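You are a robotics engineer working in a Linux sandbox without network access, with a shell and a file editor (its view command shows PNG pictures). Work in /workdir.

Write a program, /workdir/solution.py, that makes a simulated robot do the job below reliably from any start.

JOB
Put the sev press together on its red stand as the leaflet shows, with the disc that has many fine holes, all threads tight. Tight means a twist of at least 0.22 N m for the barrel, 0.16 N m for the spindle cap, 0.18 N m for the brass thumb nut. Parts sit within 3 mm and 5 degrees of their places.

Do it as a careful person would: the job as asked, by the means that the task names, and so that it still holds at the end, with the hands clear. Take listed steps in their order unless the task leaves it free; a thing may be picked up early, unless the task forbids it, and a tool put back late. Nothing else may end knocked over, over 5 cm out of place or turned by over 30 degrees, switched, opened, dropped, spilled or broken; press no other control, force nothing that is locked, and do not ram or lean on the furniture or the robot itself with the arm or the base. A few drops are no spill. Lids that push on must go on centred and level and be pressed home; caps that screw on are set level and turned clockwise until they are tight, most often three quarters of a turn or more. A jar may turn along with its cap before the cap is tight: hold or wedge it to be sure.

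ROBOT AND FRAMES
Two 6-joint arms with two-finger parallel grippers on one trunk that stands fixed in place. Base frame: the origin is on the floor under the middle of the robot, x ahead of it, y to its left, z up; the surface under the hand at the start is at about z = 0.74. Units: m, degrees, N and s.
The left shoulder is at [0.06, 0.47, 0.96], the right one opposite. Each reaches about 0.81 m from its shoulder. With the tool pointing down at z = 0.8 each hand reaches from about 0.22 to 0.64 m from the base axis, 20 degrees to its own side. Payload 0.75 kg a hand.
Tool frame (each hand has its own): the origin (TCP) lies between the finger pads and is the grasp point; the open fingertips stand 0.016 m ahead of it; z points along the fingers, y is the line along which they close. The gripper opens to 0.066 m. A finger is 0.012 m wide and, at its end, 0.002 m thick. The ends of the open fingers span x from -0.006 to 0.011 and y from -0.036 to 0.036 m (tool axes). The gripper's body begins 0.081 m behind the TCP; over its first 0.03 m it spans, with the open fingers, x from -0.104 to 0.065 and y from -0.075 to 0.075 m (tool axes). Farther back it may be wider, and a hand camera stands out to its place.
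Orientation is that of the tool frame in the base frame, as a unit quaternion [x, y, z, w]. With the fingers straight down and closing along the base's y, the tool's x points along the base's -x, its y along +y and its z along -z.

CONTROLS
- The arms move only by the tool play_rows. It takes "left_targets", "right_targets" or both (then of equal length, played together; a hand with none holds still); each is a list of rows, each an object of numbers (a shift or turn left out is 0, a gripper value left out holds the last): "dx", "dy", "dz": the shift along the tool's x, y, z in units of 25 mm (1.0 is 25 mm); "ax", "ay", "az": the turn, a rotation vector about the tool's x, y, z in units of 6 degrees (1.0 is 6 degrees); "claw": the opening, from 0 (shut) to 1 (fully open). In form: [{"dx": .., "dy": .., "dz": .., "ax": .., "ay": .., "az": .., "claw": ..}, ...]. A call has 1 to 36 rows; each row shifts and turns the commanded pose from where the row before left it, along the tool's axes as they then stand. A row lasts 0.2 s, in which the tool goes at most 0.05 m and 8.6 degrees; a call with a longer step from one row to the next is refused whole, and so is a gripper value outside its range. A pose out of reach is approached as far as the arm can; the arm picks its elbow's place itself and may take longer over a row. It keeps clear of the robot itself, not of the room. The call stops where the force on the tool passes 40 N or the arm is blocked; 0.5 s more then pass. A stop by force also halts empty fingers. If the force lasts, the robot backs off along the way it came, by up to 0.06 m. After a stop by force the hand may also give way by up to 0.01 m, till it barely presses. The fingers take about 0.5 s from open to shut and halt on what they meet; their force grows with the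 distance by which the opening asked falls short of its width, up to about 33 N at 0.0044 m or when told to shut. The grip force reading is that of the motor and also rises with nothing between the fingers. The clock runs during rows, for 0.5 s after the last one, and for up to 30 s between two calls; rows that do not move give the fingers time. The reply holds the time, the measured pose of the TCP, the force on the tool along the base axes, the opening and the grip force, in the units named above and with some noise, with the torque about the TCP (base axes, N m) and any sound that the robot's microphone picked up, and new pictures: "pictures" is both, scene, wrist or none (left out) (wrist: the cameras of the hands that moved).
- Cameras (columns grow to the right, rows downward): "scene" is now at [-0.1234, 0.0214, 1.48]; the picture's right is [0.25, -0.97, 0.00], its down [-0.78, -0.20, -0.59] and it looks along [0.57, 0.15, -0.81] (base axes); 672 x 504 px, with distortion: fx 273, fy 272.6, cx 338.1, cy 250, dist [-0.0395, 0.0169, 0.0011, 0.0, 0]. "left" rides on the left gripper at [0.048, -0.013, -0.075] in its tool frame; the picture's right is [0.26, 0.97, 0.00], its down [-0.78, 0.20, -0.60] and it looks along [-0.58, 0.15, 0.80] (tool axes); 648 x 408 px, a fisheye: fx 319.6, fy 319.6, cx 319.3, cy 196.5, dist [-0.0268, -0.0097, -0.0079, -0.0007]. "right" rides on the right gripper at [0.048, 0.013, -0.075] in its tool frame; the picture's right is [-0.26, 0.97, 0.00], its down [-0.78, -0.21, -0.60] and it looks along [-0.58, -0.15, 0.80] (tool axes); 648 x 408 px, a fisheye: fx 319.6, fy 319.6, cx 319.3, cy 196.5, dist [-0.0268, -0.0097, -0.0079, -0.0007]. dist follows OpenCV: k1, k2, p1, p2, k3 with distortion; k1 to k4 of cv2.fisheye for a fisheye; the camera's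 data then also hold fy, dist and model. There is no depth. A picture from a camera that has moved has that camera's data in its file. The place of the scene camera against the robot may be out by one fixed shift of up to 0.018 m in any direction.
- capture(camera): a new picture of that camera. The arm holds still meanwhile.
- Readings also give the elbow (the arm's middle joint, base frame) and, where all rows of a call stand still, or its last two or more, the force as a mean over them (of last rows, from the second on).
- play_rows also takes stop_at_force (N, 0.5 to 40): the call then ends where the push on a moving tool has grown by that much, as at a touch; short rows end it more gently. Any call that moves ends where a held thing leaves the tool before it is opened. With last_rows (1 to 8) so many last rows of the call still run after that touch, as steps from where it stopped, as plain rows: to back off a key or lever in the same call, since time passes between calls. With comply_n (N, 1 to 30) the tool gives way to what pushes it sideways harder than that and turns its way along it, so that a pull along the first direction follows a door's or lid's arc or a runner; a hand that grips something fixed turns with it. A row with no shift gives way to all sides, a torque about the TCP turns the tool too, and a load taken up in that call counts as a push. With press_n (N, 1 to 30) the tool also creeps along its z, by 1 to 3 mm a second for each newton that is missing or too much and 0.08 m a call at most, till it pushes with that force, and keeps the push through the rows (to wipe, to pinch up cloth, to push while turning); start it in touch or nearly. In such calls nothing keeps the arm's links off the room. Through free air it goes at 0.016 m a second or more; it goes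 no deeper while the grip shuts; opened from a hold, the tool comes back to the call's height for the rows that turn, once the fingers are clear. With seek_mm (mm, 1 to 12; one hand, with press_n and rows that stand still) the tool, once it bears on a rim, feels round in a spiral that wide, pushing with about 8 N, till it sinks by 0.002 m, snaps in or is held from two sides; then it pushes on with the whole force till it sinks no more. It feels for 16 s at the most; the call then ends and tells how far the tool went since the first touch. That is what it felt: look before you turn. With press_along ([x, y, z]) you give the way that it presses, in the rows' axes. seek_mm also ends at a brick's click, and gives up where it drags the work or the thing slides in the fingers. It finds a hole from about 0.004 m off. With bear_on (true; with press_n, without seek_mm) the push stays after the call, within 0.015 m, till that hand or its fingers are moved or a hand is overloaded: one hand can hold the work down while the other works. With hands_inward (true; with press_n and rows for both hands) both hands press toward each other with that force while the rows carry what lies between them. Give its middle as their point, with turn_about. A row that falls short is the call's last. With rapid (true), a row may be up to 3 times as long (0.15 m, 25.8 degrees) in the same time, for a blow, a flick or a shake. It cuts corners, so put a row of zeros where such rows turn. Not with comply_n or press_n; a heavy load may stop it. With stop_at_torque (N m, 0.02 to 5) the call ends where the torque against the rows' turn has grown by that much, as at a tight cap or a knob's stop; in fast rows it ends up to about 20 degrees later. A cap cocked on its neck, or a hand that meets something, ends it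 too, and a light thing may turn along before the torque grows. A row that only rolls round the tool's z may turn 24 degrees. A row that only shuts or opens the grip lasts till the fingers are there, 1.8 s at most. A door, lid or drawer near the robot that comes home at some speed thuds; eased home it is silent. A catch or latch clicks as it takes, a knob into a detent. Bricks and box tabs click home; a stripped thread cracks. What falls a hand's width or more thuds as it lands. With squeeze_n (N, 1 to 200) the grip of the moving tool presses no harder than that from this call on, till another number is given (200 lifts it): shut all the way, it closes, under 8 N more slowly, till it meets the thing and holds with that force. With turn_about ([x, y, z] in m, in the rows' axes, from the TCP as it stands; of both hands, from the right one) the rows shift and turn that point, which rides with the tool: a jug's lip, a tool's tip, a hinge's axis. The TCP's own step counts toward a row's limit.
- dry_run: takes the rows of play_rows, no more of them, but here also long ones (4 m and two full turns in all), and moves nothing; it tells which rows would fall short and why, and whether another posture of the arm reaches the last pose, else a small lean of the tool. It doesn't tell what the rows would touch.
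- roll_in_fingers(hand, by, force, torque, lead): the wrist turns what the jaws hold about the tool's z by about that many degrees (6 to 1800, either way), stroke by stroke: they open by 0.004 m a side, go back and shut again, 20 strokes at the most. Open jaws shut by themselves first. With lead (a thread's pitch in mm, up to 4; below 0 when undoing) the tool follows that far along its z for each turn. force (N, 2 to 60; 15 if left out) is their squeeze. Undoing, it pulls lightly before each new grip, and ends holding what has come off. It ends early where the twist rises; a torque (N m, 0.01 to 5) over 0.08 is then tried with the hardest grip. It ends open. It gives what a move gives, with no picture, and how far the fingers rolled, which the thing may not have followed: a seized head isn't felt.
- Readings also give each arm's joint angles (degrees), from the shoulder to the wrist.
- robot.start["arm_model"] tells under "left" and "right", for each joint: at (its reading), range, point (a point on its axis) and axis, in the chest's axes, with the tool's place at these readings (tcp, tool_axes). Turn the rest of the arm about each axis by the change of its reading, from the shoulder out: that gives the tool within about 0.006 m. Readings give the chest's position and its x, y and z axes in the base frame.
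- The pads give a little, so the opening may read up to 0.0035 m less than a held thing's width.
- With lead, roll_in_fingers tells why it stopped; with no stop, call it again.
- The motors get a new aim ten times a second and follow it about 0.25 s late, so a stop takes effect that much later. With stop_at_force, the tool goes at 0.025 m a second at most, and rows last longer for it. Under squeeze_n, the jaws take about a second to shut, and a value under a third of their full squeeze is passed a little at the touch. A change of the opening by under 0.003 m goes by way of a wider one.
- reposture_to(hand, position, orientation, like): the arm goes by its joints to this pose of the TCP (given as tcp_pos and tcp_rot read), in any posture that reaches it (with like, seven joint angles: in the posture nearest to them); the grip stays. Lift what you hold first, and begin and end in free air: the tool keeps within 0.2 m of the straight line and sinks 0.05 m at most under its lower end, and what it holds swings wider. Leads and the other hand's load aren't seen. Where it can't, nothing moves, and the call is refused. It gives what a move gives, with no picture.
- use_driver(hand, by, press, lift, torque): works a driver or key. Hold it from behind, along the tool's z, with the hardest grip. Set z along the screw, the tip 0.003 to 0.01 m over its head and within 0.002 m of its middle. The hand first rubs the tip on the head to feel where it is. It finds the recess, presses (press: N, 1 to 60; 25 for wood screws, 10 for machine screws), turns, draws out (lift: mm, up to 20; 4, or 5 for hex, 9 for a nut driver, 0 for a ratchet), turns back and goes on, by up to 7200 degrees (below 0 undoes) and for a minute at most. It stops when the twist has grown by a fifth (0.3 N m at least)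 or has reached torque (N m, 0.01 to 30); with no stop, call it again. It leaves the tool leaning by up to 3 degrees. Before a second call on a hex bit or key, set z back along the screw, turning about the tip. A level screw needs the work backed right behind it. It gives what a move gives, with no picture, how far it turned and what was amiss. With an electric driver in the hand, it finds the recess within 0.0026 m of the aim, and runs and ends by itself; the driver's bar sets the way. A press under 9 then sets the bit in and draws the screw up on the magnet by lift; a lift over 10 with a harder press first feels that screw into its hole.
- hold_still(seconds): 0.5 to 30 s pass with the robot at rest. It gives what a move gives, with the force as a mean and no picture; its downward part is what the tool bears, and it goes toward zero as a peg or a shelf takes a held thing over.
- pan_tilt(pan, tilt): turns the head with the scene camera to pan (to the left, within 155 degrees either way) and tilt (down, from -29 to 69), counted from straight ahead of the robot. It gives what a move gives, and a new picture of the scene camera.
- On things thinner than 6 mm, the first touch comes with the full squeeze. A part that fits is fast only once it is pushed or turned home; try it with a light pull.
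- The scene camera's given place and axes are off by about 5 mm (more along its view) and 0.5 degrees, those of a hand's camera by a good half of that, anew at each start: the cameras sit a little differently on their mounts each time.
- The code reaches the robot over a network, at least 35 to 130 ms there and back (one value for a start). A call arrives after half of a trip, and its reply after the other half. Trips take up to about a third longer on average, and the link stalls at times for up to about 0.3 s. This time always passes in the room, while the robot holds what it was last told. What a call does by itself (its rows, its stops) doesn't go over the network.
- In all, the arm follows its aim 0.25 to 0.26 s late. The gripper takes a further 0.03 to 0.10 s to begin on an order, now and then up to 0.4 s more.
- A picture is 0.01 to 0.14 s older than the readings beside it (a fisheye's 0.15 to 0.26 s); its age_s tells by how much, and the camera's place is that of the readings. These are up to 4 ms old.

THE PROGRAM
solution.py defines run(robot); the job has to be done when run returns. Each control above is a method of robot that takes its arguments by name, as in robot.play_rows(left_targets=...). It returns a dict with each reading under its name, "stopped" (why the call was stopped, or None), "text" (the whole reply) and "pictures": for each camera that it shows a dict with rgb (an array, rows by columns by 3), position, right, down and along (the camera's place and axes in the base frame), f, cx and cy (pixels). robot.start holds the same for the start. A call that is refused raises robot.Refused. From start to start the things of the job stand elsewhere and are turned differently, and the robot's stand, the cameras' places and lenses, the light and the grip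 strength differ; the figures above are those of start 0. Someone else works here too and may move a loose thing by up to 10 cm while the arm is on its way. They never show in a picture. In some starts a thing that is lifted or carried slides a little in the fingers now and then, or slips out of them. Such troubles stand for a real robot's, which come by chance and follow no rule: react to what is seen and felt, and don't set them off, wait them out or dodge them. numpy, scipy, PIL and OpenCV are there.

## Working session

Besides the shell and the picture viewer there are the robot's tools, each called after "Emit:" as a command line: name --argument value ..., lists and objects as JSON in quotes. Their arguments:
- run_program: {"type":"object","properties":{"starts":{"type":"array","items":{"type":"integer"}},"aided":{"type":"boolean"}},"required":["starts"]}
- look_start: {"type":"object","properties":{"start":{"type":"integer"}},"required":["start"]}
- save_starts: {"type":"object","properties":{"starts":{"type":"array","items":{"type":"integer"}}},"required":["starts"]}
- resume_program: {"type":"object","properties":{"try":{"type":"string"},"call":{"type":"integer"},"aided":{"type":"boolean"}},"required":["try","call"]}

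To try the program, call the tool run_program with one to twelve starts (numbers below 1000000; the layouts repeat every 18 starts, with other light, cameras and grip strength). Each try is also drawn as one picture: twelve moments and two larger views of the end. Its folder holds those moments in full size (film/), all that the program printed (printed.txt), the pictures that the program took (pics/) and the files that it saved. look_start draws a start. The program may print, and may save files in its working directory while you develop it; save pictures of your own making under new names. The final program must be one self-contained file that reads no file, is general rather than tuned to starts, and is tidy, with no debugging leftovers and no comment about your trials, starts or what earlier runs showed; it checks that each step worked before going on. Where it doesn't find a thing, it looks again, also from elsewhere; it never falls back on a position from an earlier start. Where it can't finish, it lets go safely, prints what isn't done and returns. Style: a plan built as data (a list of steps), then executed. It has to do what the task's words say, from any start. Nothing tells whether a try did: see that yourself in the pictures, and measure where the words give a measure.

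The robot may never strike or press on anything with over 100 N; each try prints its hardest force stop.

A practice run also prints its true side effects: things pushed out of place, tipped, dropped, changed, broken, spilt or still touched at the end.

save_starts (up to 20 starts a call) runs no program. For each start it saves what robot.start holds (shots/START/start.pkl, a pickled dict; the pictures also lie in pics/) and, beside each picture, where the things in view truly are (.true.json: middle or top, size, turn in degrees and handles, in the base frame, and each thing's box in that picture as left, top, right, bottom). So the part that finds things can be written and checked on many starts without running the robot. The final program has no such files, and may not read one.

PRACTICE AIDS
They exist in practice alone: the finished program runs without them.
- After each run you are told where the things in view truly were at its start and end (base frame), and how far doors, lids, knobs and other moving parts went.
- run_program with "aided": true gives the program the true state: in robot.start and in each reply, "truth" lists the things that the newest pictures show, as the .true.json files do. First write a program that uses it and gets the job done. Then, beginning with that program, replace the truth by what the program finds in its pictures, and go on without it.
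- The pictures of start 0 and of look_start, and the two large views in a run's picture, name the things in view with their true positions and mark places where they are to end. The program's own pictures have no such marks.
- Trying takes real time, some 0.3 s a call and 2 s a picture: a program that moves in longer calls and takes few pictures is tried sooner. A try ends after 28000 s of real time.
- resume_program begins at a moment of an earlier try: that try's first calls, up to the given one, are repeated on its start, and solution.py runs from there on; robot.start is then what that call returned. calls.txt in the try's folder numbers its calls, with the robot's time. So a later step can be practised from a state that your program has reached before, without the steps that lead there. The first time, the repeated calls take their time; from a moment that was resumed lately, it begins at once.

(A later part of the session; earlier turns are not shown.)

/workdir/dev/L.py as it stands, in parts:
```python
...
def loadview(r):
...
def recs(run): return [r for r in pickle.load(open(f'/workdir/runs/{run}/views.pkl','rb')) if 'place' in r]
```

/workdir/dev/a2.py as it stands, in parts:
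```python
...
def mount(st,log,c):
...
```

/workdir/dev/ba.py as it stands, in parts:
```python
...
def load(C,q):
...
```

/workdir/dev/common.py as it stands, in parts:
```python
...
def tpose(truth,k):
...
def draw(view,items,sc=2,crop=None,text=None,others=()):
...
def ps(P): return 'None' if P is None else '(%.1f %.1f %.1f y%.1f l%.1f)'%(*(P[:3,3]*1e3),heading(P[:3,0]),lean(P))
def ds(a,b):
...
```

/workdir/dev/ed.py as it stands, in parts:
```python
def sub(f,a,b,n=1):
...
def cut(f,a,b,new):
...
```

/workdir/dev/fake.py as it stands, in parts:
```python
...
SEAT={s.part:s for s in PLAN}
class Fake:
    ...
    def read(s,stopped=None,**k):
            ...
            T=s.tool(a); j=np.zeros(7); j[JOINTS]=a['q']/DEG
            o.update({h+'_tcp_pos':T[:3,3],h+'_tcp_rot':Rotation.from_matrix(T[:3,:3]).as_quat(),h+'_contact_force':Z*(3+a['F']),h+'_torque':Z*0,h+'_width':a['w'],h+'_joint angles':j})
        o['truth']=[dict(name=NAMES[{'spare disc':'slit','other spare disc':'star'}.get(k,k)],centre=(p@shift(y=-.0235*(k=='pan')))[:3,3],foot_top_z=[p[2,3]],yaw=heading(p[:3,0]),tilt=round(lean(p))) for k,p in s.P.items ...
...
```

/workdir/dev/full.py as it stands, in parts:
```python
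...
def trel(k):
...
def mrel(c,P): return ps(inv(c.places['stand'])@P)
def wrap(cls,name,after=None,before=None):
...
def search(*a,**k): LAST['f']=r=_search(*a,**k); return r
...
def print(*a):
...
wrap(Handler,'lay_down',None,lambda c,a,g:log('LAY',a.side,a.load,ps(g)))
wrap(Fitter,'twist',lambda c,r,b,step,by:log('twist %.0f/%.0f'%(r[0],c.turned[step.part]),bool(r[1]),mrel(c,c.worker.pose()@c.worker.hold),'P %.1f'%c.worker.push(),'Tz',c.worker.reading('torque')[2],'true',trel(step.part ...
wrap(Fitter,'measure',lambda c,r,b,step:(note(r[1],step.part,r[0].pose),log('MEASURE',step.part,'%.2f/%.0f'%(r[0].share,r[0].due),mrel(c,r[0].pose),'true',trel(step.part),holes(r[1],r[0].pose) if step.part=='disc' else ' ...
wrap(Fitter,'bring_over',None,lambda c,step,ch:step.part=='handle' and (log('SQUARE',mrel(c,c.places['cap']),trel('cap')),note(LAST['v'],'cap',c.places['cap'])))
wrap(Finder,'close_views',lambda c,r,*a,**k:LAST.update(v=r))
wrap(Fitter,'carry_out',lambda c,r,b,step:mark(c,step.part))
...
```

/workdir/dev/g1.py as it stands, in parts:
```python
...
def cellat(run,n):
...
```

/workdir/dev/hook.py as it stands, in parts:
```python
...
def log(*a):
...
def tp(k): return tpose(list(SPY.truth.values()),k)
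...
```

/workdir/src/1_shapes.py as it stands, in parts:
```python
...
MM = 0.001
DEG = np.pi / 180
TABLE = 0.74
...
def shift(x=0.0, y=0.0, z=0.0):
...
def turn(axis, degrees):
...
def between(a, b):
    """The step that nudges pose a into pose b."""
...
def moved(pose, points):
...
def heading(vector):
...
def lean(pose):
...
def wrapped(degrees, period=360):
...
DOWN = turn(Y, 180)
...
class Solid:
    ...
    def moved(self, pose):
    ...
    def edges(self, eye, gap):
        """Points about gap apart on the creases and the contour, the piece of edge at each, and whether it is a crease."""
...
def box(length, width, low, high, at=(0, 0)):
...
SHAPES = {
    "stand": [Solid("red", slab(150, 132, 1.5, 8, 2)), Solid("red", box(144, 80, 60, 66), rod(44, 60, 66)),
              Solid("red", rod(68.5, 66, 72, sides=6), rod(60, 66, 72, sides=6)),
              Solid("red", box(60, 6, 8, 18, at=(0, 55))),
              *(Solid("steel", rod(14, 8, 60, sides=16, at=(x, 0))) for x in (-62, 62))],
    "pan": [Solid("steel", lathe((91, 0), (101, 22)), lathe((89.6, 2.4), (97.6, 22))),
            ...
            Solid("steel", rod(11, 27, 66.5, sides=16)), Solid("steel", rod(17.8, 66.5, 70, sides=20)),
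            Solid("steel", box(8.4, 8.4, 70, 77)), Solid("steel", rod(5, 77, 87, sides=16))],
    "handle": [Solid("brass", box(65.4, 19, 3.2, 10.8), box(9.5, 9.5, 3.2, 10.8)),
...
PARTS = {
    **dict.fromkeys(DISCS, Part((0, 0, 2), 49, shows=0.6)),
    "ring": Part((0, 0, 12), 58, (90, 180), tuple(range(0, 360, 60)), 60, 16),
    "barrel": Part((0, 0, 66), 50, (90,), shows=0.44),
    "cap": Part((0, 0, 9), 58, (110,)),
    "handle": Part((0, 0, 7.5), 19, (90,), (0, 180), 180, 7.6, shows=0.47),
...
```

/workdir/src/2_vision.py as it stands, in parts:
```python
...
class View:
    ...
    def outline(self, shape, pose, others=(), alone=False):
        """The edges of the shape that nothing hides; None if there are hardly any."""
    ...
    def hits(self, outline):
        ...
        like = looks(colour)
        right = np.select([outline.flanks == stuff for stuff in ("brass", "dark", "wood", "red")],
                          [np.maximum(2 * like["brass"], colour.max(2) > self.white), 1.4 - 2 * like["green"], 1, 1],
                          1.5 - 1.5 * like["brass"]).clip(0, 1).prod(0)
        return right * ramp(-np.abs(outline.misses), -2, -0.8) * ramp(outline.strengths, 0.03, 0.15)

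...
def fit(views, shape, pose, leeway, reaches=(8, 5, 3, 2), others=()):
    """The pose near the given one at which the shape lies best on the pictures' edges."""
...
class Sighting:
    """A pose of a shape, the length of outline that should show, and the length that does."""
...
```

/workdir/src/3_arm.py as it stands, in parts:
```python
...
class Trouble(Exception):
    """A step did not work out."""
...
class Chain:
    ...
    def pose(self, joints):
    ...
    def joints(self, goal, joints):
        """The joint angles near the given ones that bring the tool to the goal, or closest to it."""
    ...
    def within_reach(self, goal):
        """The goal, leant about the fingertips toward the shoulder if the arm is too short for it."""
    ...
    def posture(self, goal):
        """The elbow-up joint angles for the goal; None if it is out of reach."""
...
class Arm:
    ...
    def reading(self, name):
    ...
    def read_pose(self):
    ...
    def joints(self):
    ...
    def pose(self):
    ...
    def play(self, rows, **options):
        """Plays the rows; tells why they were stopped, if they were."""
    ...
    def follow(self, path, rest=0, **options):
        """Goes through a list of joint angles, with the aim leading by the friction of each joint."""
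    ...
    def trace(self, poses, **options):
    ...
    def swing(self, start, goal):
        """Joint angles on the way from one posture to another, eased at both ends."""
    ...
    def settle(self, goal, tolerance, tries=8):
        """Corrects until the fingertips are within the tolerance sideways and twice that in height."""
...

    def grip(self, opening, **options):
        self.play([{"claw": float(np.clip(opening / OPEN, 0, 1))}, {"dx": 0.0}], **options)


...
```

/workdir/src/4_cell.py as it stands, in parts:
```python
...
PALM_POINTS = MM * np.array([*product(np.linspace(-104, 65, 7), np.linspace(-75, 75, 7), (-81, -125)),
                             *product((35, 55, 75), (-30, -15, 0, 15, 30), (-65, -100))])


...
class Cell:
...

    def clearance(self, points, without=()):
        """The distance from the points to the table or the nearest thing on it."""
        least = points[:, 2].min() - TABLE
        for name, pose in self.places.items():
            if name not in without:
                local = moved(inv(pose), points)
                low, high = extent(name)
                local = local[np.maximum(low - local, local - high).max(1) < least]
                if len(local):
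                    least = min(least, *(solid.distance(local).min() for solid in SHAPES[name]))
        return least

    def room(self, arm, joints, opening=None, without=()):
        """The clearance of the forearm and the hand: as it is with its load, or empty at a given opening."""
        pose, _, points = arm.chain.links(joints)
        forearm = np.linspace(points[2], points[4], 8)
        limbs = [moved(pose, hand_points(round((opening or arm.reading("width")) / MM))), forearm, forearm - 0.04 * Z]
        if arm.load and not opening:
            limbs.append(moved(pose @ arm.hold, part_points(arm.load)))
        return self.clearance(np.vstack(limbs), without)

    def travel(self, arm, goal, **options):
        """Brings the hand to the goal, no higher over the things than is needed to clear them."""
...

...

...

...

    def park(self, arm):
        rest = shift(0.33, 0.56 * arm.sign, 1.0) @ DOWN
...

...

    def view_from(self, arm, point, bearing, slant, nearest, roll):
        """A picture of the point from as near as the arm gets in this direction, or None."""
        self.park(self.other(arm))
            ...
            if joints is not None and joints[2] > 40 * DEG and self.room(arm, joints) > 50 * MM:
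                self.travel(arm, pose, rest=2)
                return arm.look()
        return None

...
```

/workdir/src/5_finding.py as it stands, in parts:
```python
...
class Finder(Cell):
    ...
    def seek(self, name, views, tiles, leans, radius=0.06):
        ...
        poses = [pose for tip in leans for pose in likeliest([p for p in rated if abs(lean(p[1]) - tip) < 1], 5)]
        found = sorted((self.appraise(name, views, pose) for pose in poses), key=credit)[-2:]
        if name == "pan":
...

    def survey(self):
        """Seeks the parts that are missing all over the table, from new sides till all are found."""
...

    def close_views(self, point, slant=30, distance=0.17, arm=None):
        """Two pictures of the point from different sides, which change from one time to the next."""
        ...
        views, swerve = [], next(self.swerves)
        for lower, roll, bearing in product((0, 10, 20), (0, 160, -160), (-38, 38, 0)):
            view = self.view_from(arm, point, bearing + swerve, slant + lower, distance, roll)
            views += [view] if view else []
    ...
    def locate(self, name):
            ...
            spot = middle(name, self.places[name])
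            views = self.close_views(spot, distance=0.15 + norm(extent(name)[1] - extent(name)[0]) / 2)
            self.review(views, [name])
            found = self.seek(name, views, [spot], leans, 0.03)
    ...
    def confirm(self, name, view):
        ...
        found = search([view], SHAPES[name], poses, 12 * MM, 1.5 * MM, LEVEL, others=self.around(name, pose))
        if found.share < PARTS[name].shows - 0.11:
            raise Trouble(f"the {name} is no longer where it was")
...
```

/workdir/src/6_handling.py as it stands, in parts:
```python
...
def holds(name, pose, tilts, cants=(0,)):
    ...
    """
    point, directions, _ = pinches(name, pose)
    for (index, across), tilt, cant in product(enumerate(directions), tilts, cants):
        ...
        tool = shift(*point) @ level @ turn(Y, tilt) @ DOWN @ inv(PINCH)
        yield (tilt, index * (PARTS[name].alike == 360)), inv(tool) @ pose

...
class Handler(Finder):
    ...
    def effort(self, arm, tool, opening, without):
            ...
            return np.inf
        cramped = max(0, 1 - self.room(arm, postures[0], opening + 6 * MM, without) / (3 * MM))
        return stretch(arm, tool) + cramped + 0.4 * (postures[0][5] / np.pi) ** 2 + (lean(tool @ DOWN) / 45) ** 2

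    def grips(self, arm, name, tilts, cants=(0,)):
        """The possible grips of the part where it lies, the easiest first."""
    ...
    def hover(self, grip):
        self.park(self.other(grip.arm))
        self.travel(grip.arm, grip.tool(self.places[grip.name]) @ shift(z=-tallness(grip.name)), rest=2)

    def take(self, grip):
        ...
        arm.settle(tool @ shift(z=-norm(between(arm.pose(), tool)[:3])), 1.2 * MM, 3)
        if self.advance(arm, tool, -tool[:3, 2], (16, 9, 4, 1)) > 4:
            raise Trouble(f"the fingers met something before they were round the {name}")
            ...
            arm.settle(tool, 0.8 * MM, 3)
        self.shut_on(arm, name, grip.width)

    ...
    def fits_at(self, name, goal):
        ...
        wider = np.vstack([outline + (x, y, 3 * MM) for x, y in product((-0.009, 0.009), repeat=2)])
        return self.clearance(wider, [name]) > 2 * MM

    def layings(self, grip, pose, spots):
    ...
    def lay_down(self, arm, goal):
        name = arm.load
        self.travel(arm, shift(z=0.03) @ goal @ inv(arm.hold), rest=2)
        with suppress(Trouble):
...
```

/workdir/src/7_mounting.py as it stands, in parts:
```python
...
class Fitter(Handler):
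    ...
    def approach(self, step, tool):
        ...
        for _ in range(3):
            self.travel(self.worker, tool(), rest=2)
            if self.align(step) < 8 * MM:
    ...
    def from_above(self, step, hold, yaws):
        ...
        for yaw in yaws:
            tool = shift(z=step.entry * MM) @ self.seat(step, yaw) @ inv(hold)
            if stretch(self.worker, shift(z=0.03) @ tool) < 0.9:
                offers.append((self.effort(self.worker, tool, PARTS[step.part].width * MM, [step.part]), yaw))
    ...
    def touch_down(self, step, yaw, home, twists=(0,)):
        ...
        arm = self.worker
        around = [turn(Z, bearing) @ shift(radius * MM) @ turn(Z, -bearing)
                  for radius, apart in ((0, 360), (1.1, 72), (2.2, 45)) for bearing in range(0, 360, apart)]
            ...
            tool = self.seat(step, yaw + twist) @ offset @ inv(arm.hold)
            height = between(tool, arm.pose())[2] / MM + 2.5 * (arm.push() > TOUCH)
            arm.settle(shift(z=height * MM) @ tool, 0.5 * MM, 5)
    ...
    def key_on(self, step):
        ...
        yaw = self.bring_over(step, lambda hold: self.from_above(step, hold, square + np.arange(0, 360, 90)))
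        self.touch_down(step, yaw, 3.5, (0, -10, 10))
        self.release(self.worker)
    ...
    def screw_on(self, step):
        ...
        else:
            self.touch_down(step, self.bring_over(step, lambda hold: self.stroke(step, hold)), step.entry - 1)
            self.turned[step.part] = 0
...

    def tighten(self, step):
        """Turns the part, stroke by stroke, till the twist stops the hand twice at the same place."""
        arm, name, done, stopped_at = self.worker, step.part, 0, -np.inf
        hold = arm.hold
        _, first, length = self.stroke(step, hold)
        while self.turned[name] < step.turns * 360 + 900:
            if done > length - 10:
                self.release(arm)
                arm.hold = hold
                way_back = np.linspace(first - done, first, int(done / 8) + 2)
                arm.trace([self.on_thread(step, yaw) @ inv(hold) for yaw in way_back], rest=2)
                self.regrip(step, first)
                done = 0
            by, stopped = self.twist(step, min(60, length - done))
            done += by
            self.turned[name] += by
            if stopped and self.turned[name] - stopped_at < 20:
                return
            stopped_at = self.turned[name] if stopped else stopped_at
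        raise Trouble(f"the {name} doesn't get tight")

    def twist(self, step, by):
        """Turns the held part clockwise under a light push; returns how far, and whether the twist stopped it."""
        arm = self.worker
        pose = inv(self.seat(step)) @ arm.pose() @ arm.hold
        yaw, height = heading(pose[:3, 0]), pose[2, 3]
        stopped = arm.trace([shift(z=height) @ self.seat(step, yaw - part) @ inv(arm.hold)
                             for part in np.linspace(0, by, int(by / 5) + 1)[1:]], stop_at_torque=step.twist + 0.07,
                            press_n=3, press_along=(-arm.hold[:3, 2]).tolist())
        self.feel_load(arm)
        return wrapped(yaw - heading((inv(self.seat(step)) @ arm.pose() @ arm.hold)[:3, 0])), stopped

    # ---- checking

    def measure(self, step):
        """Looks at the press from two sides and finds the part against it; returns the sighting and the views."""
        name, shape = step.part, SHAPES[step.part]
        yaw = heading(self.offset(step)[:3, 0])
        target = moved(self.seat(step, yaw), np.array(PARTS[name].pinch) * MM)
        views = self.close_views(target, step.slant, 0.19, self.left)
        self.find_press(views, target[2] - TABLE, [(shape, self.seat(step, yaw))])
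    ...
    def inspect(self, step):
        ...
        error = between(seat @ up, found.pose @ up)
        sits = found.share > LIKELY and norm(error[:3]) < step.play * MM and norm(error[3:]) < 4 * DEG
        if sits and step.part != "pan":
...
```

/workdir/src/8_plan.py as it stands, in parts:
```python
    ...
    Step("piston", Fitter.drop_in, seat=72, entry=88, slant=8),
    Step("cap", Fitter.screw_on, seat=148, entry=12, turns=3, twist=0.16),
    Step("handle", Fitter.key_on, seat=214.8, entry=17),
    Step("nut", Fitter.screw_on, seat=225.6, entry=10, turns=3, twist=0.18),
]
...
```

```bash
cd /workdir && grep "PICK left barrel\|inhand barrel" runs/016_start38/log.txt | cut -c1-150; cat > /tmp/t.py <<'EOF'
exec(open('/workdir/dev/g1.py').read())
run='016_start38'; c=cellat(run,300); C=pickle.load(open(f'runs/{run}/calls.pkl','rb'))
for n,k,a,o in C[302:320]:
    c.readings.update(o); A=c.left
    print(n,k[:4],ps(inv(c.places['stand'])@A.pose()@PINCH@DOWN),(A.joints()/DEG).round(1),A.reading('width'),A.reading('grasp_force'),A.reading('contact_force'),A.reading('torque'))
print(C[316][3]['text']); print(C[305][3]['text'][:600])
print({k:max(o['left_grasp_force'] for *_,o in pickle.load(open(f'runs/016_start{k}/calls.pkl','rb')) if 'left_grasp_force' in o) for k in (38,41,42,48,52,49)})
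EOF
python3 /tmp/t.py; W=600 SC=1 python3 dev/show.py 016_start38:307-316,321-323
```

```text
196 416s inhand barrel [-0.8 -0.0 -0.1 | 0.0 -0.0 -1.3] 0.55 (187.1 -25.1 24.9 y89.4 l1.3) true (186.0 -24.5 24.0 y-156.0 t1) w 0.0494
198 419s inhand barrel [0.0 -0.0 -0.1 | -0.0 -0.0 0.1] 0.57 (106.2 -145.9 27.9 y118.1 l0.6) true (105.2 -146.4 27.0 y-128.0 t0) w 0.0494
211 445s PICK left barrel tilt (-10, 0) eff 0.05 open 64 (381.4 41.6 737.6 y5.3 l4.4)
224 460s inhand barrel [1.0 -0.1 0.0 | 0.0 0.0 -0.2] 0.42 (103.5 -144.5 23.9 y99.2 l3.7) true (102.2 -147.5 23.0 y-129.0 t1) w 0.049
226 466s inhand barrel [0.1 -0.1 -0.1 | -0.0 0.0 -0.1] 0.43 (0.7 1.4 105.3 y-179.7 l0.3) true (-0.1 2.0 103.0 y-48.0 t3) w 0.049
228 469s inhand barrel [0.3 -0.0 -0.2 | -0.0 0.0 0.0] 0.42 (1.7 -0.1 89.4 y179.9 l0.4) true (2.0 0.1 87.0 y-48.0 t3) w 0.049
303 play (-0.5 1.0 140.6 y120.3 l6.5) [37.  47.7 47.3 -6.2 83.  66.3] 0.0489 22.1 [6.5, -6.7, 9.4] [0.29, 0.58, 0.09]
304 play (1.7 2.0 140.1 y60.6 l7.7) [35.4 43.  56.2 -1.  73.2  4.6] 0.0489 21.6 [1.9, -2.3, 2.1] [0.23, 0.27, 0.09]
305 play (3.0 0.9 137.8 y0.9 l6.5) [ 33.6  46.2  50.6   5.2  79.2 -58. ] 0.0489 21.8 [-2.8, 1.0, 13.9] [0.05, 0.12, 0.11]
306 play (3.0 0.5 137.8 y-14.4 l6.6) [ 33.2  47.5  48.1   6.1  81.8 -73.6] 0.0489 22.2 [-24.7, 16.1, 7.4] [-0.13, -0.2, 0.18]
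307 play (1.9 -0.3 126.6 y-14.8 l6.3) [ 33.2  48.7  48.    6.1  81.8 -74.1] 0.0629 0.1 [-9.4, 6.4, 1.9] [0.12, 0.26, 0.03]
308 play (-0.8 1.1 135.9 y119.7 l6.5) [36.9 47.3 49.  -6.  81.2 65.7] 0.0629 0.0 [-20.0, 16.7, -3.2] [-0.26, -0.14, -0.08]
309 capt (-0.8 1.1 135.9 y119.7 l6.5) [36.9 47.3 49.  -6.  81.2 65.7] 0.0629 0.0 [-20.0, 16.7, -3.2] [-0.26, -0.14, -0.08]
310 play (-0.5 1.1 136.0 y120.2 l6.5) [36.9 47.4 48.8 -6.  81.4 66.2] 0.0629 0.1 [-9.3, 7.8, -2.1] [-0.25, -0.27, -0.1]
311 play (-0.8 0.7 136.1 y119.9 l6.4) [36.9 47.3 48.8 -6.  81.5 65.9] 0.0629 0.1 [-12.3, 10.3, -1.9] [-0.06, -0.11, 0.02]
312 play (-0.1 2.0 140.6 y120.0 l6.5) [36.8 47.4 47.9 -5.9 82.2 65.9] 0.0629 0.1 [-22.3, 18.2, -4.3] [-0.23, -0.31, -0.07]
313 play (0.3 0.5 137.5 y120.0 l6.2) [36.9 47.6 48.  -5.8 82.2 66. ] 0.0629 0.1 [-16.1, 15.0, -1.3] [-0.24, -0.38, -0.05]
314 play (-1.2 1.7 137.6 y119.9 l6.6) [36.9 47.7 47.8 -6.3 82.3 65.9] 0.0629 0.1 [-4.0, 2.4, 2.0] [0.22, 0.39, 0.02]
315 play (-0.6 1.3 138.7 y120.0 l6.4) [36.9 47.8 47.5 -6.  82.6 65.9] 0.0629 0.0 [-24.6, 19.5, -4.2] [-0.19, -0.34, -0.08]
316 play (-0.4 1.4 138.9 y120.0 l6.5) [36.9 47.7 47.5 -6.1 82.6 65.9] 0.0488 21.9 [-0.3, -0.1, 4.2] [0.38, 0.49, 0.11]
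317 play (1.9 7.5 133.3 y74.3 l8.7) [35.5 43.7 56.3 -2.2 71.5 18.6] 0.0491 21.7 [-6.1, 5.3, -0.5] [-0.41, -0.34, -0.09]
318 play (5.6 3.4 122.6 y29.5 l7.7) [ 34.4  45.   55.8   3.   72.  -28.5] 0.0 17.5 [13.5, -8.5, 3.0] [0.14, 0.42, 0.01]
319 play (-1.1 -3.1 192.2 y29.6 l8.0) [ 34.3  40.   51.6   2.6  80.8 -27.9] 0.0 17.0 [-4.2, 1.4, -9.3] [-0.19, -0.29, -0.03]
320 play (-1.4 -2.7 194.9 y30.0 l8.2) [ 34.2  39.8  51.5   2.5  80.9 -27.6] 0.066 0.0 [5.6, -4.9, -4.7] [-0.01, -0.08, -0.03]
time_s: 642.8
left_tcp_pos: [0.5292, 0.139, 0.884]
left_tcp_rot: [0.183, 0.979, 0.016, 0.084]
left_contact_force: [-6.1, 5.3, -0.5]
left_torque: [-0.41, -0.34, -0.09]
left_width: 0.0491
left_grasp_force: 21.7
left_joint angles: [37.3, 44.1, 0.0, 56.0, -6.2, 72.2, 17.5]
left_elbow: [0.2601, 0.3183, 1.1344]
right_tcp_pos: [0.3207, -0.557, 0.9975]
right_tcp_rot: [0.031, 0.999, 0.022, -0.012]
right_contact_force: [0.1, 0.1, 0.5]
right_torque: [-0.01, 0.0, -0.02]
right_width: 0.0637
right_grasp_force: 0.0
right_joint angles: [-19.9, -13.1, 0.0, 116.3, 2.0, 79.0, -16.8]
right_elbow: [0.0519, -0.4688, 1.2662]
left joints allow a turn about the tool's z of: [190.0, -150.0]
chest position: [0.0, 0.0001, 0.9599]
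chest axes: [[1.0, 0.0, 0.0], [0.0, 1.0, 0.0], [0.0, 0.0, 1.0]]
head pan, tilt: [7.9, 52.0]
stopped in row 11 (left hand): the torque grew by the amount asked; the commanded pose is now the measured one
time_s: 626.0
left_tcp_pos: [0.5203, 0.1382, 0.8866]
left_tcp_rot: [0.815, 0.578, -0.012, 0.021]
left_contact_force: [-24.7, 16.1, 7.4]
left_torque: [-0.13, -0.2, 0.18]
left_width: 0.0489
left_grasp_force: 22.2
left_joint angles: [35.0, 48.0, 0.0, 47.8, 2.1, 82.5, -74.6]
left_elbow: [0.2772, 0.3166, 1.1162]
right_tcp_pos: [0.3207, -0.557, 0.9975]
right_tcp_rot: [0.031, 0.999, 0.022, -0.012]
right_contact_force: [0.4, 0.3, 0.4]
right_torque: [0.05, -0.02, -0.01]
right_width: 0.0637
right_grasp_force: 0.2
right_joint angles: [-19.9, -13.1, 0.0, 116.3, 2.0, 79.0, -16.8]
right_elbow: [0.0519, -0.4
{38: 22.4, 41: 33.8, 42: 33.7, 48: 28.6, 52: 23.8, 49: 33.5}
```

View /tmp/s.png

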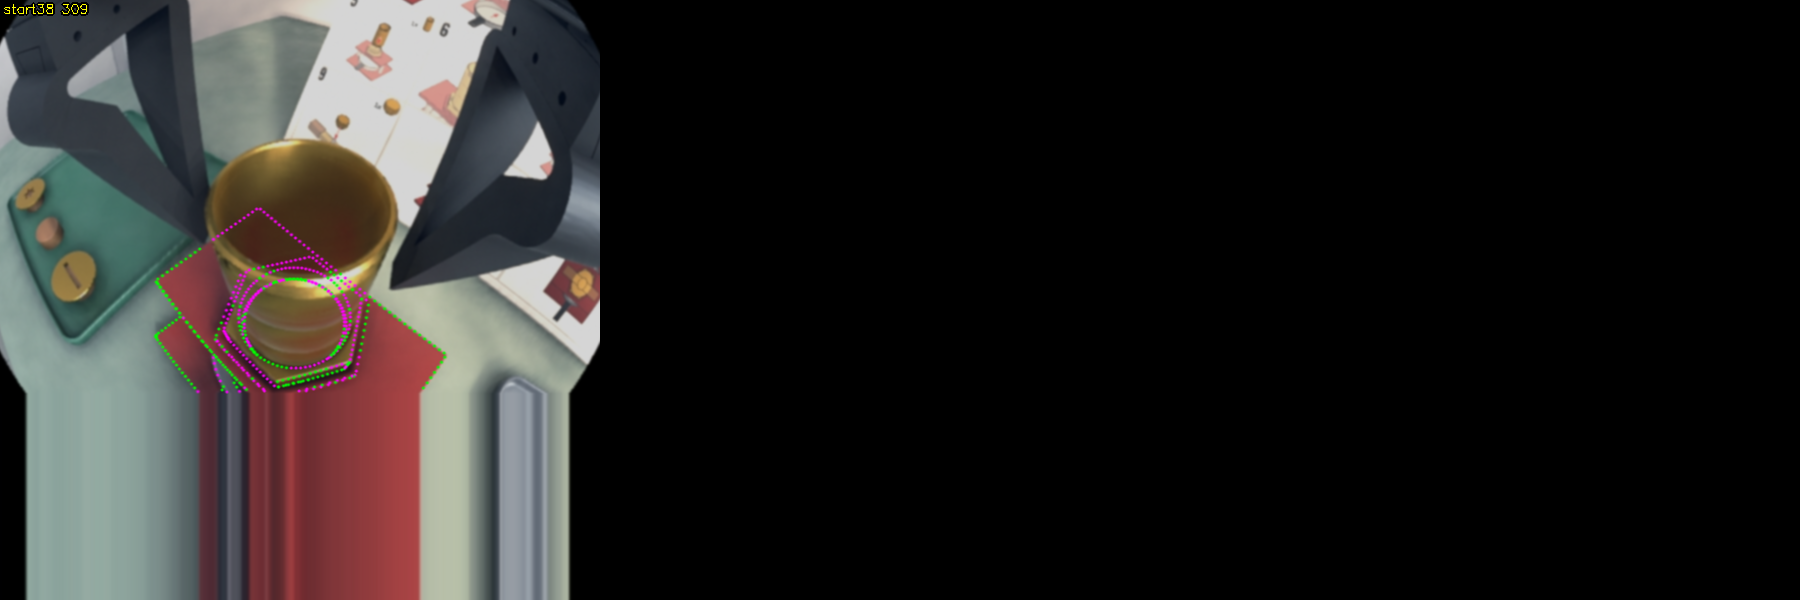

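```bash
cd /workdir && cat > /tmp/t.py <<'EOF'
exec(open('/workdir/dev/g1.py').read())
ims=[]
for run,n,name in (('016_start49',117,'ring'),('016_start49',119,'ring'),('016_start48',120,'ring'),('016_start41',535,'handle'),('016_start41',537,'handle'),('016_start42',418,'cap'),('016_start42',420,'cap'),('016_start38',211,'barrel')):
    R=recs(run); c=cellat(run,n); r=[r for r in R if r['n']<=n][-1]; v=loadview(r)
    T=c.places['stand']@inv(tpose(r['truth'],'stand'))@tpose(r['truth'],name)
    f=search([v],SHAPES[name],[T],12*MM,1.5*MM,LEVEL); print(run,n,'%.2f/%.0f'%(f.share,f.due),ds(T,f.pose),ds(T,c.places[name]))
    ims+=[draw(v,[(SHAPES[name],f.pose)],2,(450,450),'%d %.2f'%(n,f.share))]
cv2.imwrite('/tmp/s.png',np.vstack([np.hstack(ims[:4]),np.hstack(ims[4:])]))
EOF
python3 /tmp/t.py
```

```text
016_start49 117 0.51/181 [0.6 -0.1 -0.2 | 0.0 -0.0 0.0] [0.2 0.9 2.4 | 0.9 2.6 120.0]
016_start49 119 0.40/235 [0.8 -0.2 -0.3 | -0.0 0.0 0.1] [0.2 0.9 2.4 | 0.9 2.6 120.0]
016_start48 120 0.33/105 [-1.7 1.1 0.3 | -0.0 0.0 -4.8] [27.7 68.5 0.1 | 0.0 0.0 -173.0]
016_start41 535 0.61/50 [1.4 0.2 -0.2 | 0.0 -0.0 0.1] [2.1 -131.3 -0.6 | -0.0 0.0 120.7]
016_start41 537 0.56/98 [0.4 0.9 -0.9 | 0.0 -0.0 0.6] [2.1 -131.3 -0.6 | -0.0 0.0 120.7]
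016_start42 418 0.41/81 [4.8 -13.3 0.4 | -0.0 0.0 -9.0] [275.3 -326.6 3.8 | -0.0 0.0 167.7]
016_start42 420 0.41/84 [10.8 -7.5 0.4 | 0.0 0.0 -6.7] [275.3 -326.6 3.8 | -0.0 0.0 167.7]
016_start38 211 0.42/64 [-0.2 1.0 -0.0 | 0.0 0.0 -1.4] [124.6 -82.1 4.9 | 0.0 -0.0 -154.8]
```

View /tmp/s.png

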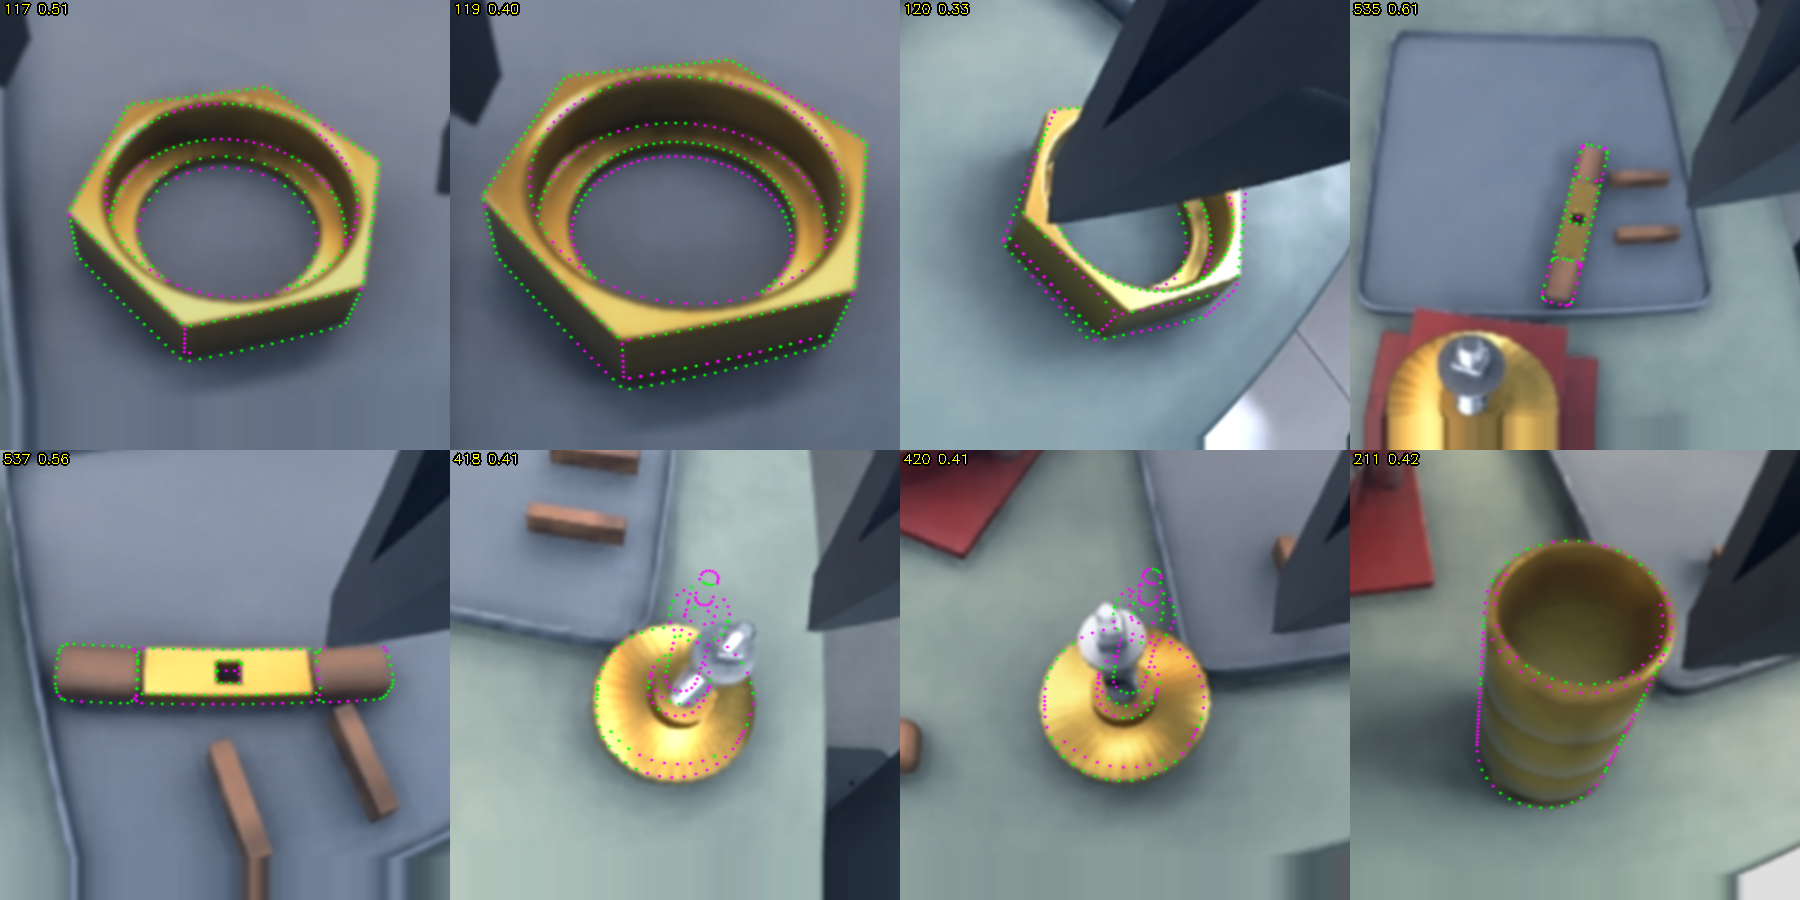

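```bash
cd /workdir && cat > /tmp/e.py <<'EOF'
exec(open('dev/ed.py').read())
f='src/1_shapes.py'
sub(f,'box(8.4, 8.4, 70, 77)','box(7.8, 7.8, 70, 77)')
f='src/2_vision.py'
cut(f,'''        right = np.select(''','''        return right * ramp''','''        brass = np.max([2 * like["brass"], 0.6 * like["dark"], colour.max(2) > self.white], 0)
        right = np.select([outline.flanks == stuff for stuff in ("brass", "dark", "wood", "red")],
                          [brass, 1.4 - 2 * like["green"], 1, 1], 1.5 - 1.5 * like["brass"]).clip(0, 1).prod(0)
''')
f='src/3_arm.py'
sub(f,'''    def grip(self, opening''','''    def torque(self):
        """The torque with which the wrist turns the hand clockwise."""
        return -self.read_pose()[:3, 2] @ self.reading("torque")

    def grip(self, opening''')
f='src/4_cell.py'
sub(f,'''                             *product((35, 55, 75), (-30, -15, 0, 15, 30), (-65, -100))])
''','''                             *product((35, 55, 75), (-30, -15, 0, 15, 30), (-65, -100)),
                             *product((-45, -15, 15, 45), (-45, -15, 15, 45), (-150, -175, -200, -225))])
FOREARM_GIRTH = 0.035 * np.array([X, -X, Y, -Y, -Z])
''')
cut(f,'    def clearance(self, points, without=()):','    def room(','''    def clearance(self, points, without=()):
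        """The distance from the points to the table or the nearest thing on it."""
        return self.distance(points, self.places.keys() - without, points[:, 2].min() - TABLE)

    def distance(self, points, names, most):
        for name in names:
            local = moved(inv(self.places[name]), points)
            low, high = extent(name)
            local = local[np.maximum(low - local, local - high).max(1) < most]
            if len(local):
                most = min(most, *(solid.distance(local).min() for solid in SHAPES[name]))
        return most

''')
sub(f,'''        forearm = np.linspace(points[2], points[4], 8)
        limbs = [moved(pose, hand_points(round((opening or arm.reading("width")) / MM))), forearm, forearm - 0.04 * Z]
''','''        limbs = [moved(pose, hand_points(round((opening or arm.reading("width")) / MM))),
                 *np.linspace(points[2] + FOREARM_GIRTH, points[4] + FOREARM_GIRTH, 12)]
''')
cut(f,'    def travel(self, arm, goal','    def park(','''    def escapes(self, arm, joints):
        """Ways, with their lengths, from a posture into free air: away from the press, then up."""
        pose, least = arm.chain.pose(joints), min(self.room(arm, joints), 15 * MM) - 4 * MM
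        away = between(self.places.get("stand", np.eye(4)), pose)[:3] * (1, 1, 0)
        for aside in range(4):
            corner = arm.chain.joints(arm.chain.within_reach(shift(*away / norm(away) * 0.035 * aside) @ pose), joints)
            for notches in range(9):
                top = np.minimum(corner + notches * np.radians([0, -5, 0, 0, 5, 0]), arm.chain.high)
                room = self.room(arm, top)
                if room < least and notches == 0:
                    return
                if room < least:
                    break
                if room > 20 * MM:
                    yield 2.5 * aside + notches, [joints, corner, top]

    def route(self, arm, start, end):
        """Postures that lead from start to end, no higher over the things than is needed to clear them."""
        pairs = product(self.escapes(arm, start), self.escapes(arm, end))
        for (_, out), (_, back) in sorted(pairs, key=lambda pair: pair[0][0] + pair[1][0]):
            if all(self.room(arm, joints) > 20 * MM for joints in arm.swing(out[-1], back[-1])):
                stops = out + back[::-1]
                return [joints for a, b in zip(stops, stops[1:]) if norm(a - b) > DEG / 10 for joints in arm.swing(a, b)] + [end]
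        raise Trouble(f"the {arm.side} arm has no clear way")

    def travel(self, arm, goal, rest=1):
        end = arm.chain.posture(goal)
        if end is None:
            raise Trouble(f"a pose is out of the {arm.side} arm's reach")
        stopped = arm.follow(self.route(arm, arm.joints(), end), rest)
        if stopped:
            raise Trouble(f"the {arm.side} arm was stopped on its way: {stopped}")

''')
sub(f,'''    def view_from(self, arm, point, bearing, slant, nearest, roll):
        """A picture of the point from as near as the arm gets in this direction, or None."""''','''    def view_from(self, arm, point, bearing, slant, nearest, roll, screens=()):
        """A picture of the point from as near as the arm gets in this direction; None if one of the screens hides it."""''')
sub(f,'''                self.travel(arm, pose, rest=2)
''','''                if self.distance(np.linspace(point, moved(pose, arm.mount[:3, 3]), 40), screens, 1) < 12 * MM:
                    break
                self.travel(arm, pose)
''')
f='src/5_finding.py'
cut(f,'''        found = sorted((self.appraise(name, views, pose) for pose in poses), key=credit)[-2:]''','    def survey','''        poses += [self.places[name]] if name in self.places else []
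        found = sorted((self.appraise(name, views, pose) for pose in poses), key=credit)[-2:]
        if name == "pan":
            found = [self.appraise(name, views, with_handle(views, one.pose)) for one in found]
        best = max(found, key=credit, default=Sighting(np.eye(4)))
        askew = [rival for one in found if best.share < 0.8 for rival in self.leaning(name, views, one.pose)]
        return max([best, *(rival for rival in askew if rival.share > best.share + 0.07)], key=credit)

    def leaning(self, name, views, pose):
        """Sightings of the part near this pose in which it leans on something."""
        useful, centre = best_views(views, moved(pose, part_points(name))), shift(*pose[:3, 3])
        for axis in (0 * X, X, -X, Y, -Y) if len(useful) > 1 else ():
            tilted = fit(useful, SHAPES[name], centre @ turn(axis, 12) @ inv(centre) @ pose, LOOSE, WIDE, self.around(name, pose))
            if lean(tilted) > (2 if name in ("pan", "handle") else 6):
                yield self.appraise(name, views, tilted)

''')
sub(f,'''    def close_views(self, point, slant=30, distance=0.17, arm=None):''','''    def close_views(self, point, slant, distance, arm=None, screens=()):''')
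sub(f,'''product((0, 10, 20), (0, 160, -160), (-38, 38, 0)):
            view = self.view_from(arm, point, bearing + swerve, slant + lower, distance, roll)''','''product((0, 10, 20, -20), (0, 160, -160), (-38, 38, 0, -76, 76)):
            view = self.view_from(arm, point, bearing + swerve, abs(slant + lower), distance, roll, screens)''')
sub(f,'''            views = self.close_views(spot, distance=0.15 + norm(extent(name)[1] - extent(name)[0]) / 2)
''','''            distance = 0.15 + norm(extent(name)[1] - extent(name)[0]) / 2
            screens = [other for other in ["stand", *self.mounted] if self.distance(spot[None], [other], 1) > 0.02]
            views = self.close_views(spot, 30, distance, screens=screens)
''')
sub(f,'if found.share < PARTS[name].shows - 0.11:','if found.share < max(0.31, PARTS[name].shows - 0.16):')
f='src/6_handling.py'
sub(f,'''        yield (tilt, index''','''        depth = moved(pose, corners(name))[:, 2].min() - moved(tool, hand_points(round(width / MM)))[:-len(PALM_POINTS), 2].min()
        tool = shift(z=np.clip(depth + 0.4 * MM, 0, 4 * MM)) @ tool
        yield (tilt, index''')
sub(f,'point, directions, _ = pinches(name, pose)','point, directions, width = pinches(name, pose)')
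cut(f,'''        cramped = max(0''','''    def grips''','''        beside_press = self.distance(moved(tool, PALM_POINTS), self.mounted, 0.03)
        if beside_press < 8 * MM:
            return np.inf
        cramped = max(0, 1 - self.room(arm, postures[0], opening + 6 * MM, without) / (3 * MM)) + 0.03 / beside_press - 1
        return stretch(arm, tool) + cramped + 0.4 * (postures[0][5] / np.pi) ** 2 + (lean(tool @ DOWN) / 45) ** 2

''')
cut(f,'''        if self.advance(arm, tool, -tool[:3, 2], (16''','''        self.shut_on(arm, name, grip.width)''','''        tool = shift(z=-1.5 * MM * (name == "disc")) @ tool
        left = self.advance(arm, tool, -tool[:3, 2], (16, 9, 4, 1))
        if left > 6 or left > 4 and arm.push() > TOUCH:
            raise Trouble(f"the fingers met something before they were round the {name}")
        if arm.push() < TOUCH:
            arm.settle(tool, 0.8 * MM, 3)
''')
sub(f,'''        return self.clearance(wider, [name]) > 2 * MM
''','''        rims = [moved(pose, SHAPES[other][0].edges(Z, 4 * MM)[0]) for other, pose in self.places.items() if "tray" in other]
        rims = [moved(inv(goal), rim[rim[:, 2] > TABLE + 5 * MM]) for rim in rims]
        return (self.clearance(wider, [name]) > 2 * MM
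                and all(solid.distance(rim).min() > 8 * MM for rim in rims for solid in SHAPES[name]))
''')
sub(f,'shift(z=-tallness(grip.name)), rest=2)','shift(z=-tallness(grip.name)))')
sub(f,'goal @ inv(arm.hold), rest=2)','goal @ inv(arm.hold))')
f='src/7_mounting.py'
sub(f,'self.travel(self.worker, tool(), rest=2)','self.travel(self.worker, tool())')
sub(f,'''            tool = shift(z=step.entry * MM) @ self.seat(step, yaw) @ inv(hold)
            if stretch(self.worker, shift(z=0.03) @ tool) < 0.9:''','''            tool = shift(z=(step.entry + 5) * MM) @ self.seat(step, yaw) @ inv(hold)
            if stretch(self.worker, shift(z=0.025) @ tool) < 0.9:''')
cut(f,'''        around = [turn(Z, bearing)''','''            height = between(tool''','''        around = [radius * turn(Z, bearing)[:2, 0]
                  for radius, apart in ((0, 360), (1.1, 72), (2.2, 45)) for bearing in range(0, 360, apart)]
        for offset, twist in sorted(product(around, twists), key=lambda guess: norm([*guess[0], guess[1] / 14]))[:24]:
            tool = shift(*offset * MM) @ self.seat(step, yaw + twist) @ inv(arm.hold)
''')
sub(f,'(0, -10, 10))','(0, -14, 14, -32, 32))')
sub(f,'lambda hold: self.stroke(step, hold)), step.entry - 1)','lambda hold: self.stroke(step, hold)), step.entry / 2 + 3.3)')
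cut(f,'    def tighten(self, step):','    # ---- checking','''    def tighten(self, step):
        """Turns the part, stroke by stroke, till the twist stops the hand and it is tight."""
        arm, name, done, idle = self.worker, step.part, 0, [0.07]
        hold, limit = arm.hold, max(self.turned[name], step.turns * 360) + 720
        _, first, length = self.stroke(step, hold)
        while self.turned[name] < limit:
            if done > length - 10:
                self.release(arm)
                arm.hold = hold
                way_back = np.linspace(first - done, first, int(done / 8) + 2)
                arm.trace([self.on_thread(step, yaw) @ inv(hold) for yaw in way_back], rest=2)
                self.regrip(step, first)
                done = 0
            before = self.held_yaw(step)
            stopped = self.twist(step, min(60, length - done))
            tight = stopped and self.wind_up(step.twist + np.median(idle))
            idle += [] if stopped else [arm.torque()]
            by = wrapped(before - self.held_yaw(step))
            done, self.turned[name] = done + by, self.turned[name] + by
            if tight:
                return
        raise Trouble(f"the {name} doesn't get tight")

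    def held_yaw(self, step):
        return heading((inv(self.seat(step)) @ self.worker.pose() @ self.worker.hold)[:3, 0])

    def twist(self, step, by):
        """Turns the held part clockwise, slowly near the thread's end; tells whether the twist stopped the hand."""
        arm, yaw = self.worker, self.held_yaw(step)
        height = between(self.seat(step), arm.pose() @ arm.hold)[2] + np.clip((arm.push() - 7) / 6, -0.7, 0.7) * MM
        pace = 5 if self.turned[step.part] + by < step.turns * 360 - 20 else 2
        stopped = arm.trace([shift(z=height) @ self.seat(step, yaw - part) @ inv(arm.hold)
                             for part in np.linspace(0, by, int(by / pace) + 1)[1:]], stop_at_torque=0.1)
        self.feel_load(arm)
        return stopped

    def wind_up(self, torque):
        """Turns the held part on by small steps till the wrist holds more than this torque; False if it never does."""
        arm = self.worker
        rows = rows_between(np.eye(4), arm.hold @ turn(Z, -1.5) @ inv(arm.hold)) + [{"dx": 0.0}] * 3
        for margin in np.linspace(0.12, 0.03, 12):
            arm.play(rows)
            self.feel_load(arm)
            if arm.torque() > torque + margin:
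                return True
        return False

''')
sub(f,'''        sits = found.share > LIKELY and norm(error[:3]) < step.play * MM and''','''        sits = found.share > LIKELY and norm(error[:3] * (1, 1, 0.6)) < step.play * MM and''')
f='src/8_plan.py'
sub(f,'seat=148, entry=12','seat=149, entry=11'); sub(f,'seat=214.8','seat=215.8'); sub(f,'seat=225.6, entry=10','seat=227, entry=9')
f='dev/full.py'
sub(f,"log('twist %.0f/%.0f'%(r[0],c.turned[step.part]),bool(r[1]),","log('twist %.0f'%c.turned[step.part],bool(r),")
sub(f,"'Tz',c.worker.reading('torque')[2]","'T %.2f'%c.worker.torque()")
sub(f,"wrap(Finder,'close_views'","""wrap(Fitter,'wind_up',lambda c,r,b,t:(LAST.pop('w'),log('WOUND',r,'%.2f'%t)),lambda c,t:LAST.update(w=c))
wrap(Handler,'feel_load',None,lambda c,a:'w' in LAST and log('  wind',mrel(c,a.pose()@a.hold),'P %.1f T %.2f'%(a.push(),a.torque()),trel(a.load),ps(tp('stand'))))
wrap(Finder,'close_views'""")
sub('dev/fake.py',"h+'_torque':Z*0","h+'_torque':Z*(.07+.4*(a['load'] in SEAT and s.turned.get(a['load'],0)>=1080))")
EOF
python3 /tmp/e.py; python3 build.py full; export OPENBLAS_NUM_THREADS=1; (python3 dev/fake.py 5 & python3 dev/mock.py 0 2 4 7 9 12 13 17; wait) 2>&1 | tail -30
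```

```text
0 23s  | pan L0/.1 =1.3 w0,0 | ring L0/.0 =.0 | disc L0/.0 =.0 | barrel L-10/.6 =2.3 193 | piston L-20/.4 =.2 | cap R-30/.9 >(.39,.01,l0) L0/.4 =1.5 300 | handle L-10/2.1 >(.48,.46,l0) L0/.0 =.1 | nut R-10/.1 >(.36,.01,l0) L0/.1 =1.5 300
2 20s noleaf | pan L0/.2 =1.5 w0,0 | ring L-10/.1 =.1 | disc L-10/.0 =.1 | barrel R-30/.4 >(.39,.06,l0) L-10/.0 =2.7 165 | piston R-30/.6 >(.39,.06,l0) L-10/.1 =.3 | cap R-20/.2 >(.39,.04,l0) L-20/.2 =3.2 142 | handle R-20/.3 >(.39,.04,l0) L20/.4 =.6 | nut R-20/.2 >(.39,.04,l0) L-20/.2 =4.3 105
4 24s  | pan L0/.0 >(.34,.03,l0) R-20/.2 =2.3 w35,0 | ring L-30/1.0 =.5 | disc L-10/.1 =.4 | barrel L-20/.2 =3.8 120 | piston R-20/.2 >(.32,.06,l0) L-20/.2 =.3 | cap R-10/.1 >(.32,.01,l0) L-20/.2 =4.3 105 | handle L-40/1.1 =.9 | nut R-10/.1 >(.32,.01,l0) L-30/.5 =5.0 90
7 22s  | pan FAIL no hand gets the pan to its place | ring L-20/.8 =.2 | disc L0/.0 =.0 | barrel L0/.0 =1.5 300 | piston R-20/.3 >(.38,.06,l0) L0/.0 =.0 | cap R-20/.2 >(.39,.04,l0) L0/.1 =1.5 300 | handle L-10/.4 =.1 | nut R0/.0 >(.30,-.03,l0) L0/.3 =1.5 300
9 29s  | pan L0/.1 =1.9 w-35,0 | ring L-40/1.3 >(.44,.37,l0) L0/.0 =.0 | disc L0/.0 =.0 | barrel R-20/.4 >(.36,-.00,l0) L0/.4 =1.5 300 | piston L-10/.8 =.0 | cap R-10/.0 >(.36,-.00,l0) L10/1.4 =2.3 193 | handle L-10/.1 =.1 | nut R0/.0 >(.32,-.00,l0) L0/.4 =1.5 300
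12 31s  | pan L0/.0 =1.7 w0,0 | ring L-10/.1 =.1 | disc L-10/.1 =.1 | barrel R-10/.0 >(.27,.03,l0) L0/.0 =1.5 300 | piston R0/.0 >(.27,-.00,l0) L-10/.1 =.2 | cap R0/.0 >(.27,-.00,l0) L0/.0 =1.5 300 | handle R0/.0 >(.27,-.00,l0) L-10/.2 =.7 | nut L-20/.7 =3.8 120
13 35s  | pan L-10/.2 =1.9 w-35,0 | ring L-20/.3 =.2 | disc L0/.0 =.0 | barrel R-20/.2 >(.42,-.00,l0) L-10/.4 =2.3 193 | piston R-20/.2 >(.42,.01,l0) L-10/.2 =.1 | cap R-30/.7 >(.42,-.00,l0) L-10/.3 =2.3 193 | handle L20/2.6 >(.47,.43,l0) L0/.0 =.0 | nut L40/.9 >(.37,.44,l90) L40/1.6 >(.53,.48,l0) L0/.0 =1.5 300
583 The sev press is put together.
fake 5.0 cpu 189 
17 36s  | pan L0/.1 =2.0 w0,85 | ring L-20/.3 =.2 | disc L0/.0 =.0 | barrel R-30/.7 >(.33,.09,l0) L0/.0 =1.5 300 | piston L-10/.5 =.0 | cap R-20/.2 >(.33,.09,l0) L0/.0 =1.5 300 | handle R0/.9 >(.39,-.11,l50) R-10/.0 >(.42,-.02,l0) R-10/.2 >(.42,-.02,l0) R-10/.2 >(.42,-.02,l0) FAIL the handle can't be taken so that it goes into the press | nut R-20/.3 >(.35,.07,l0) L0/.0 =1.5 300
```

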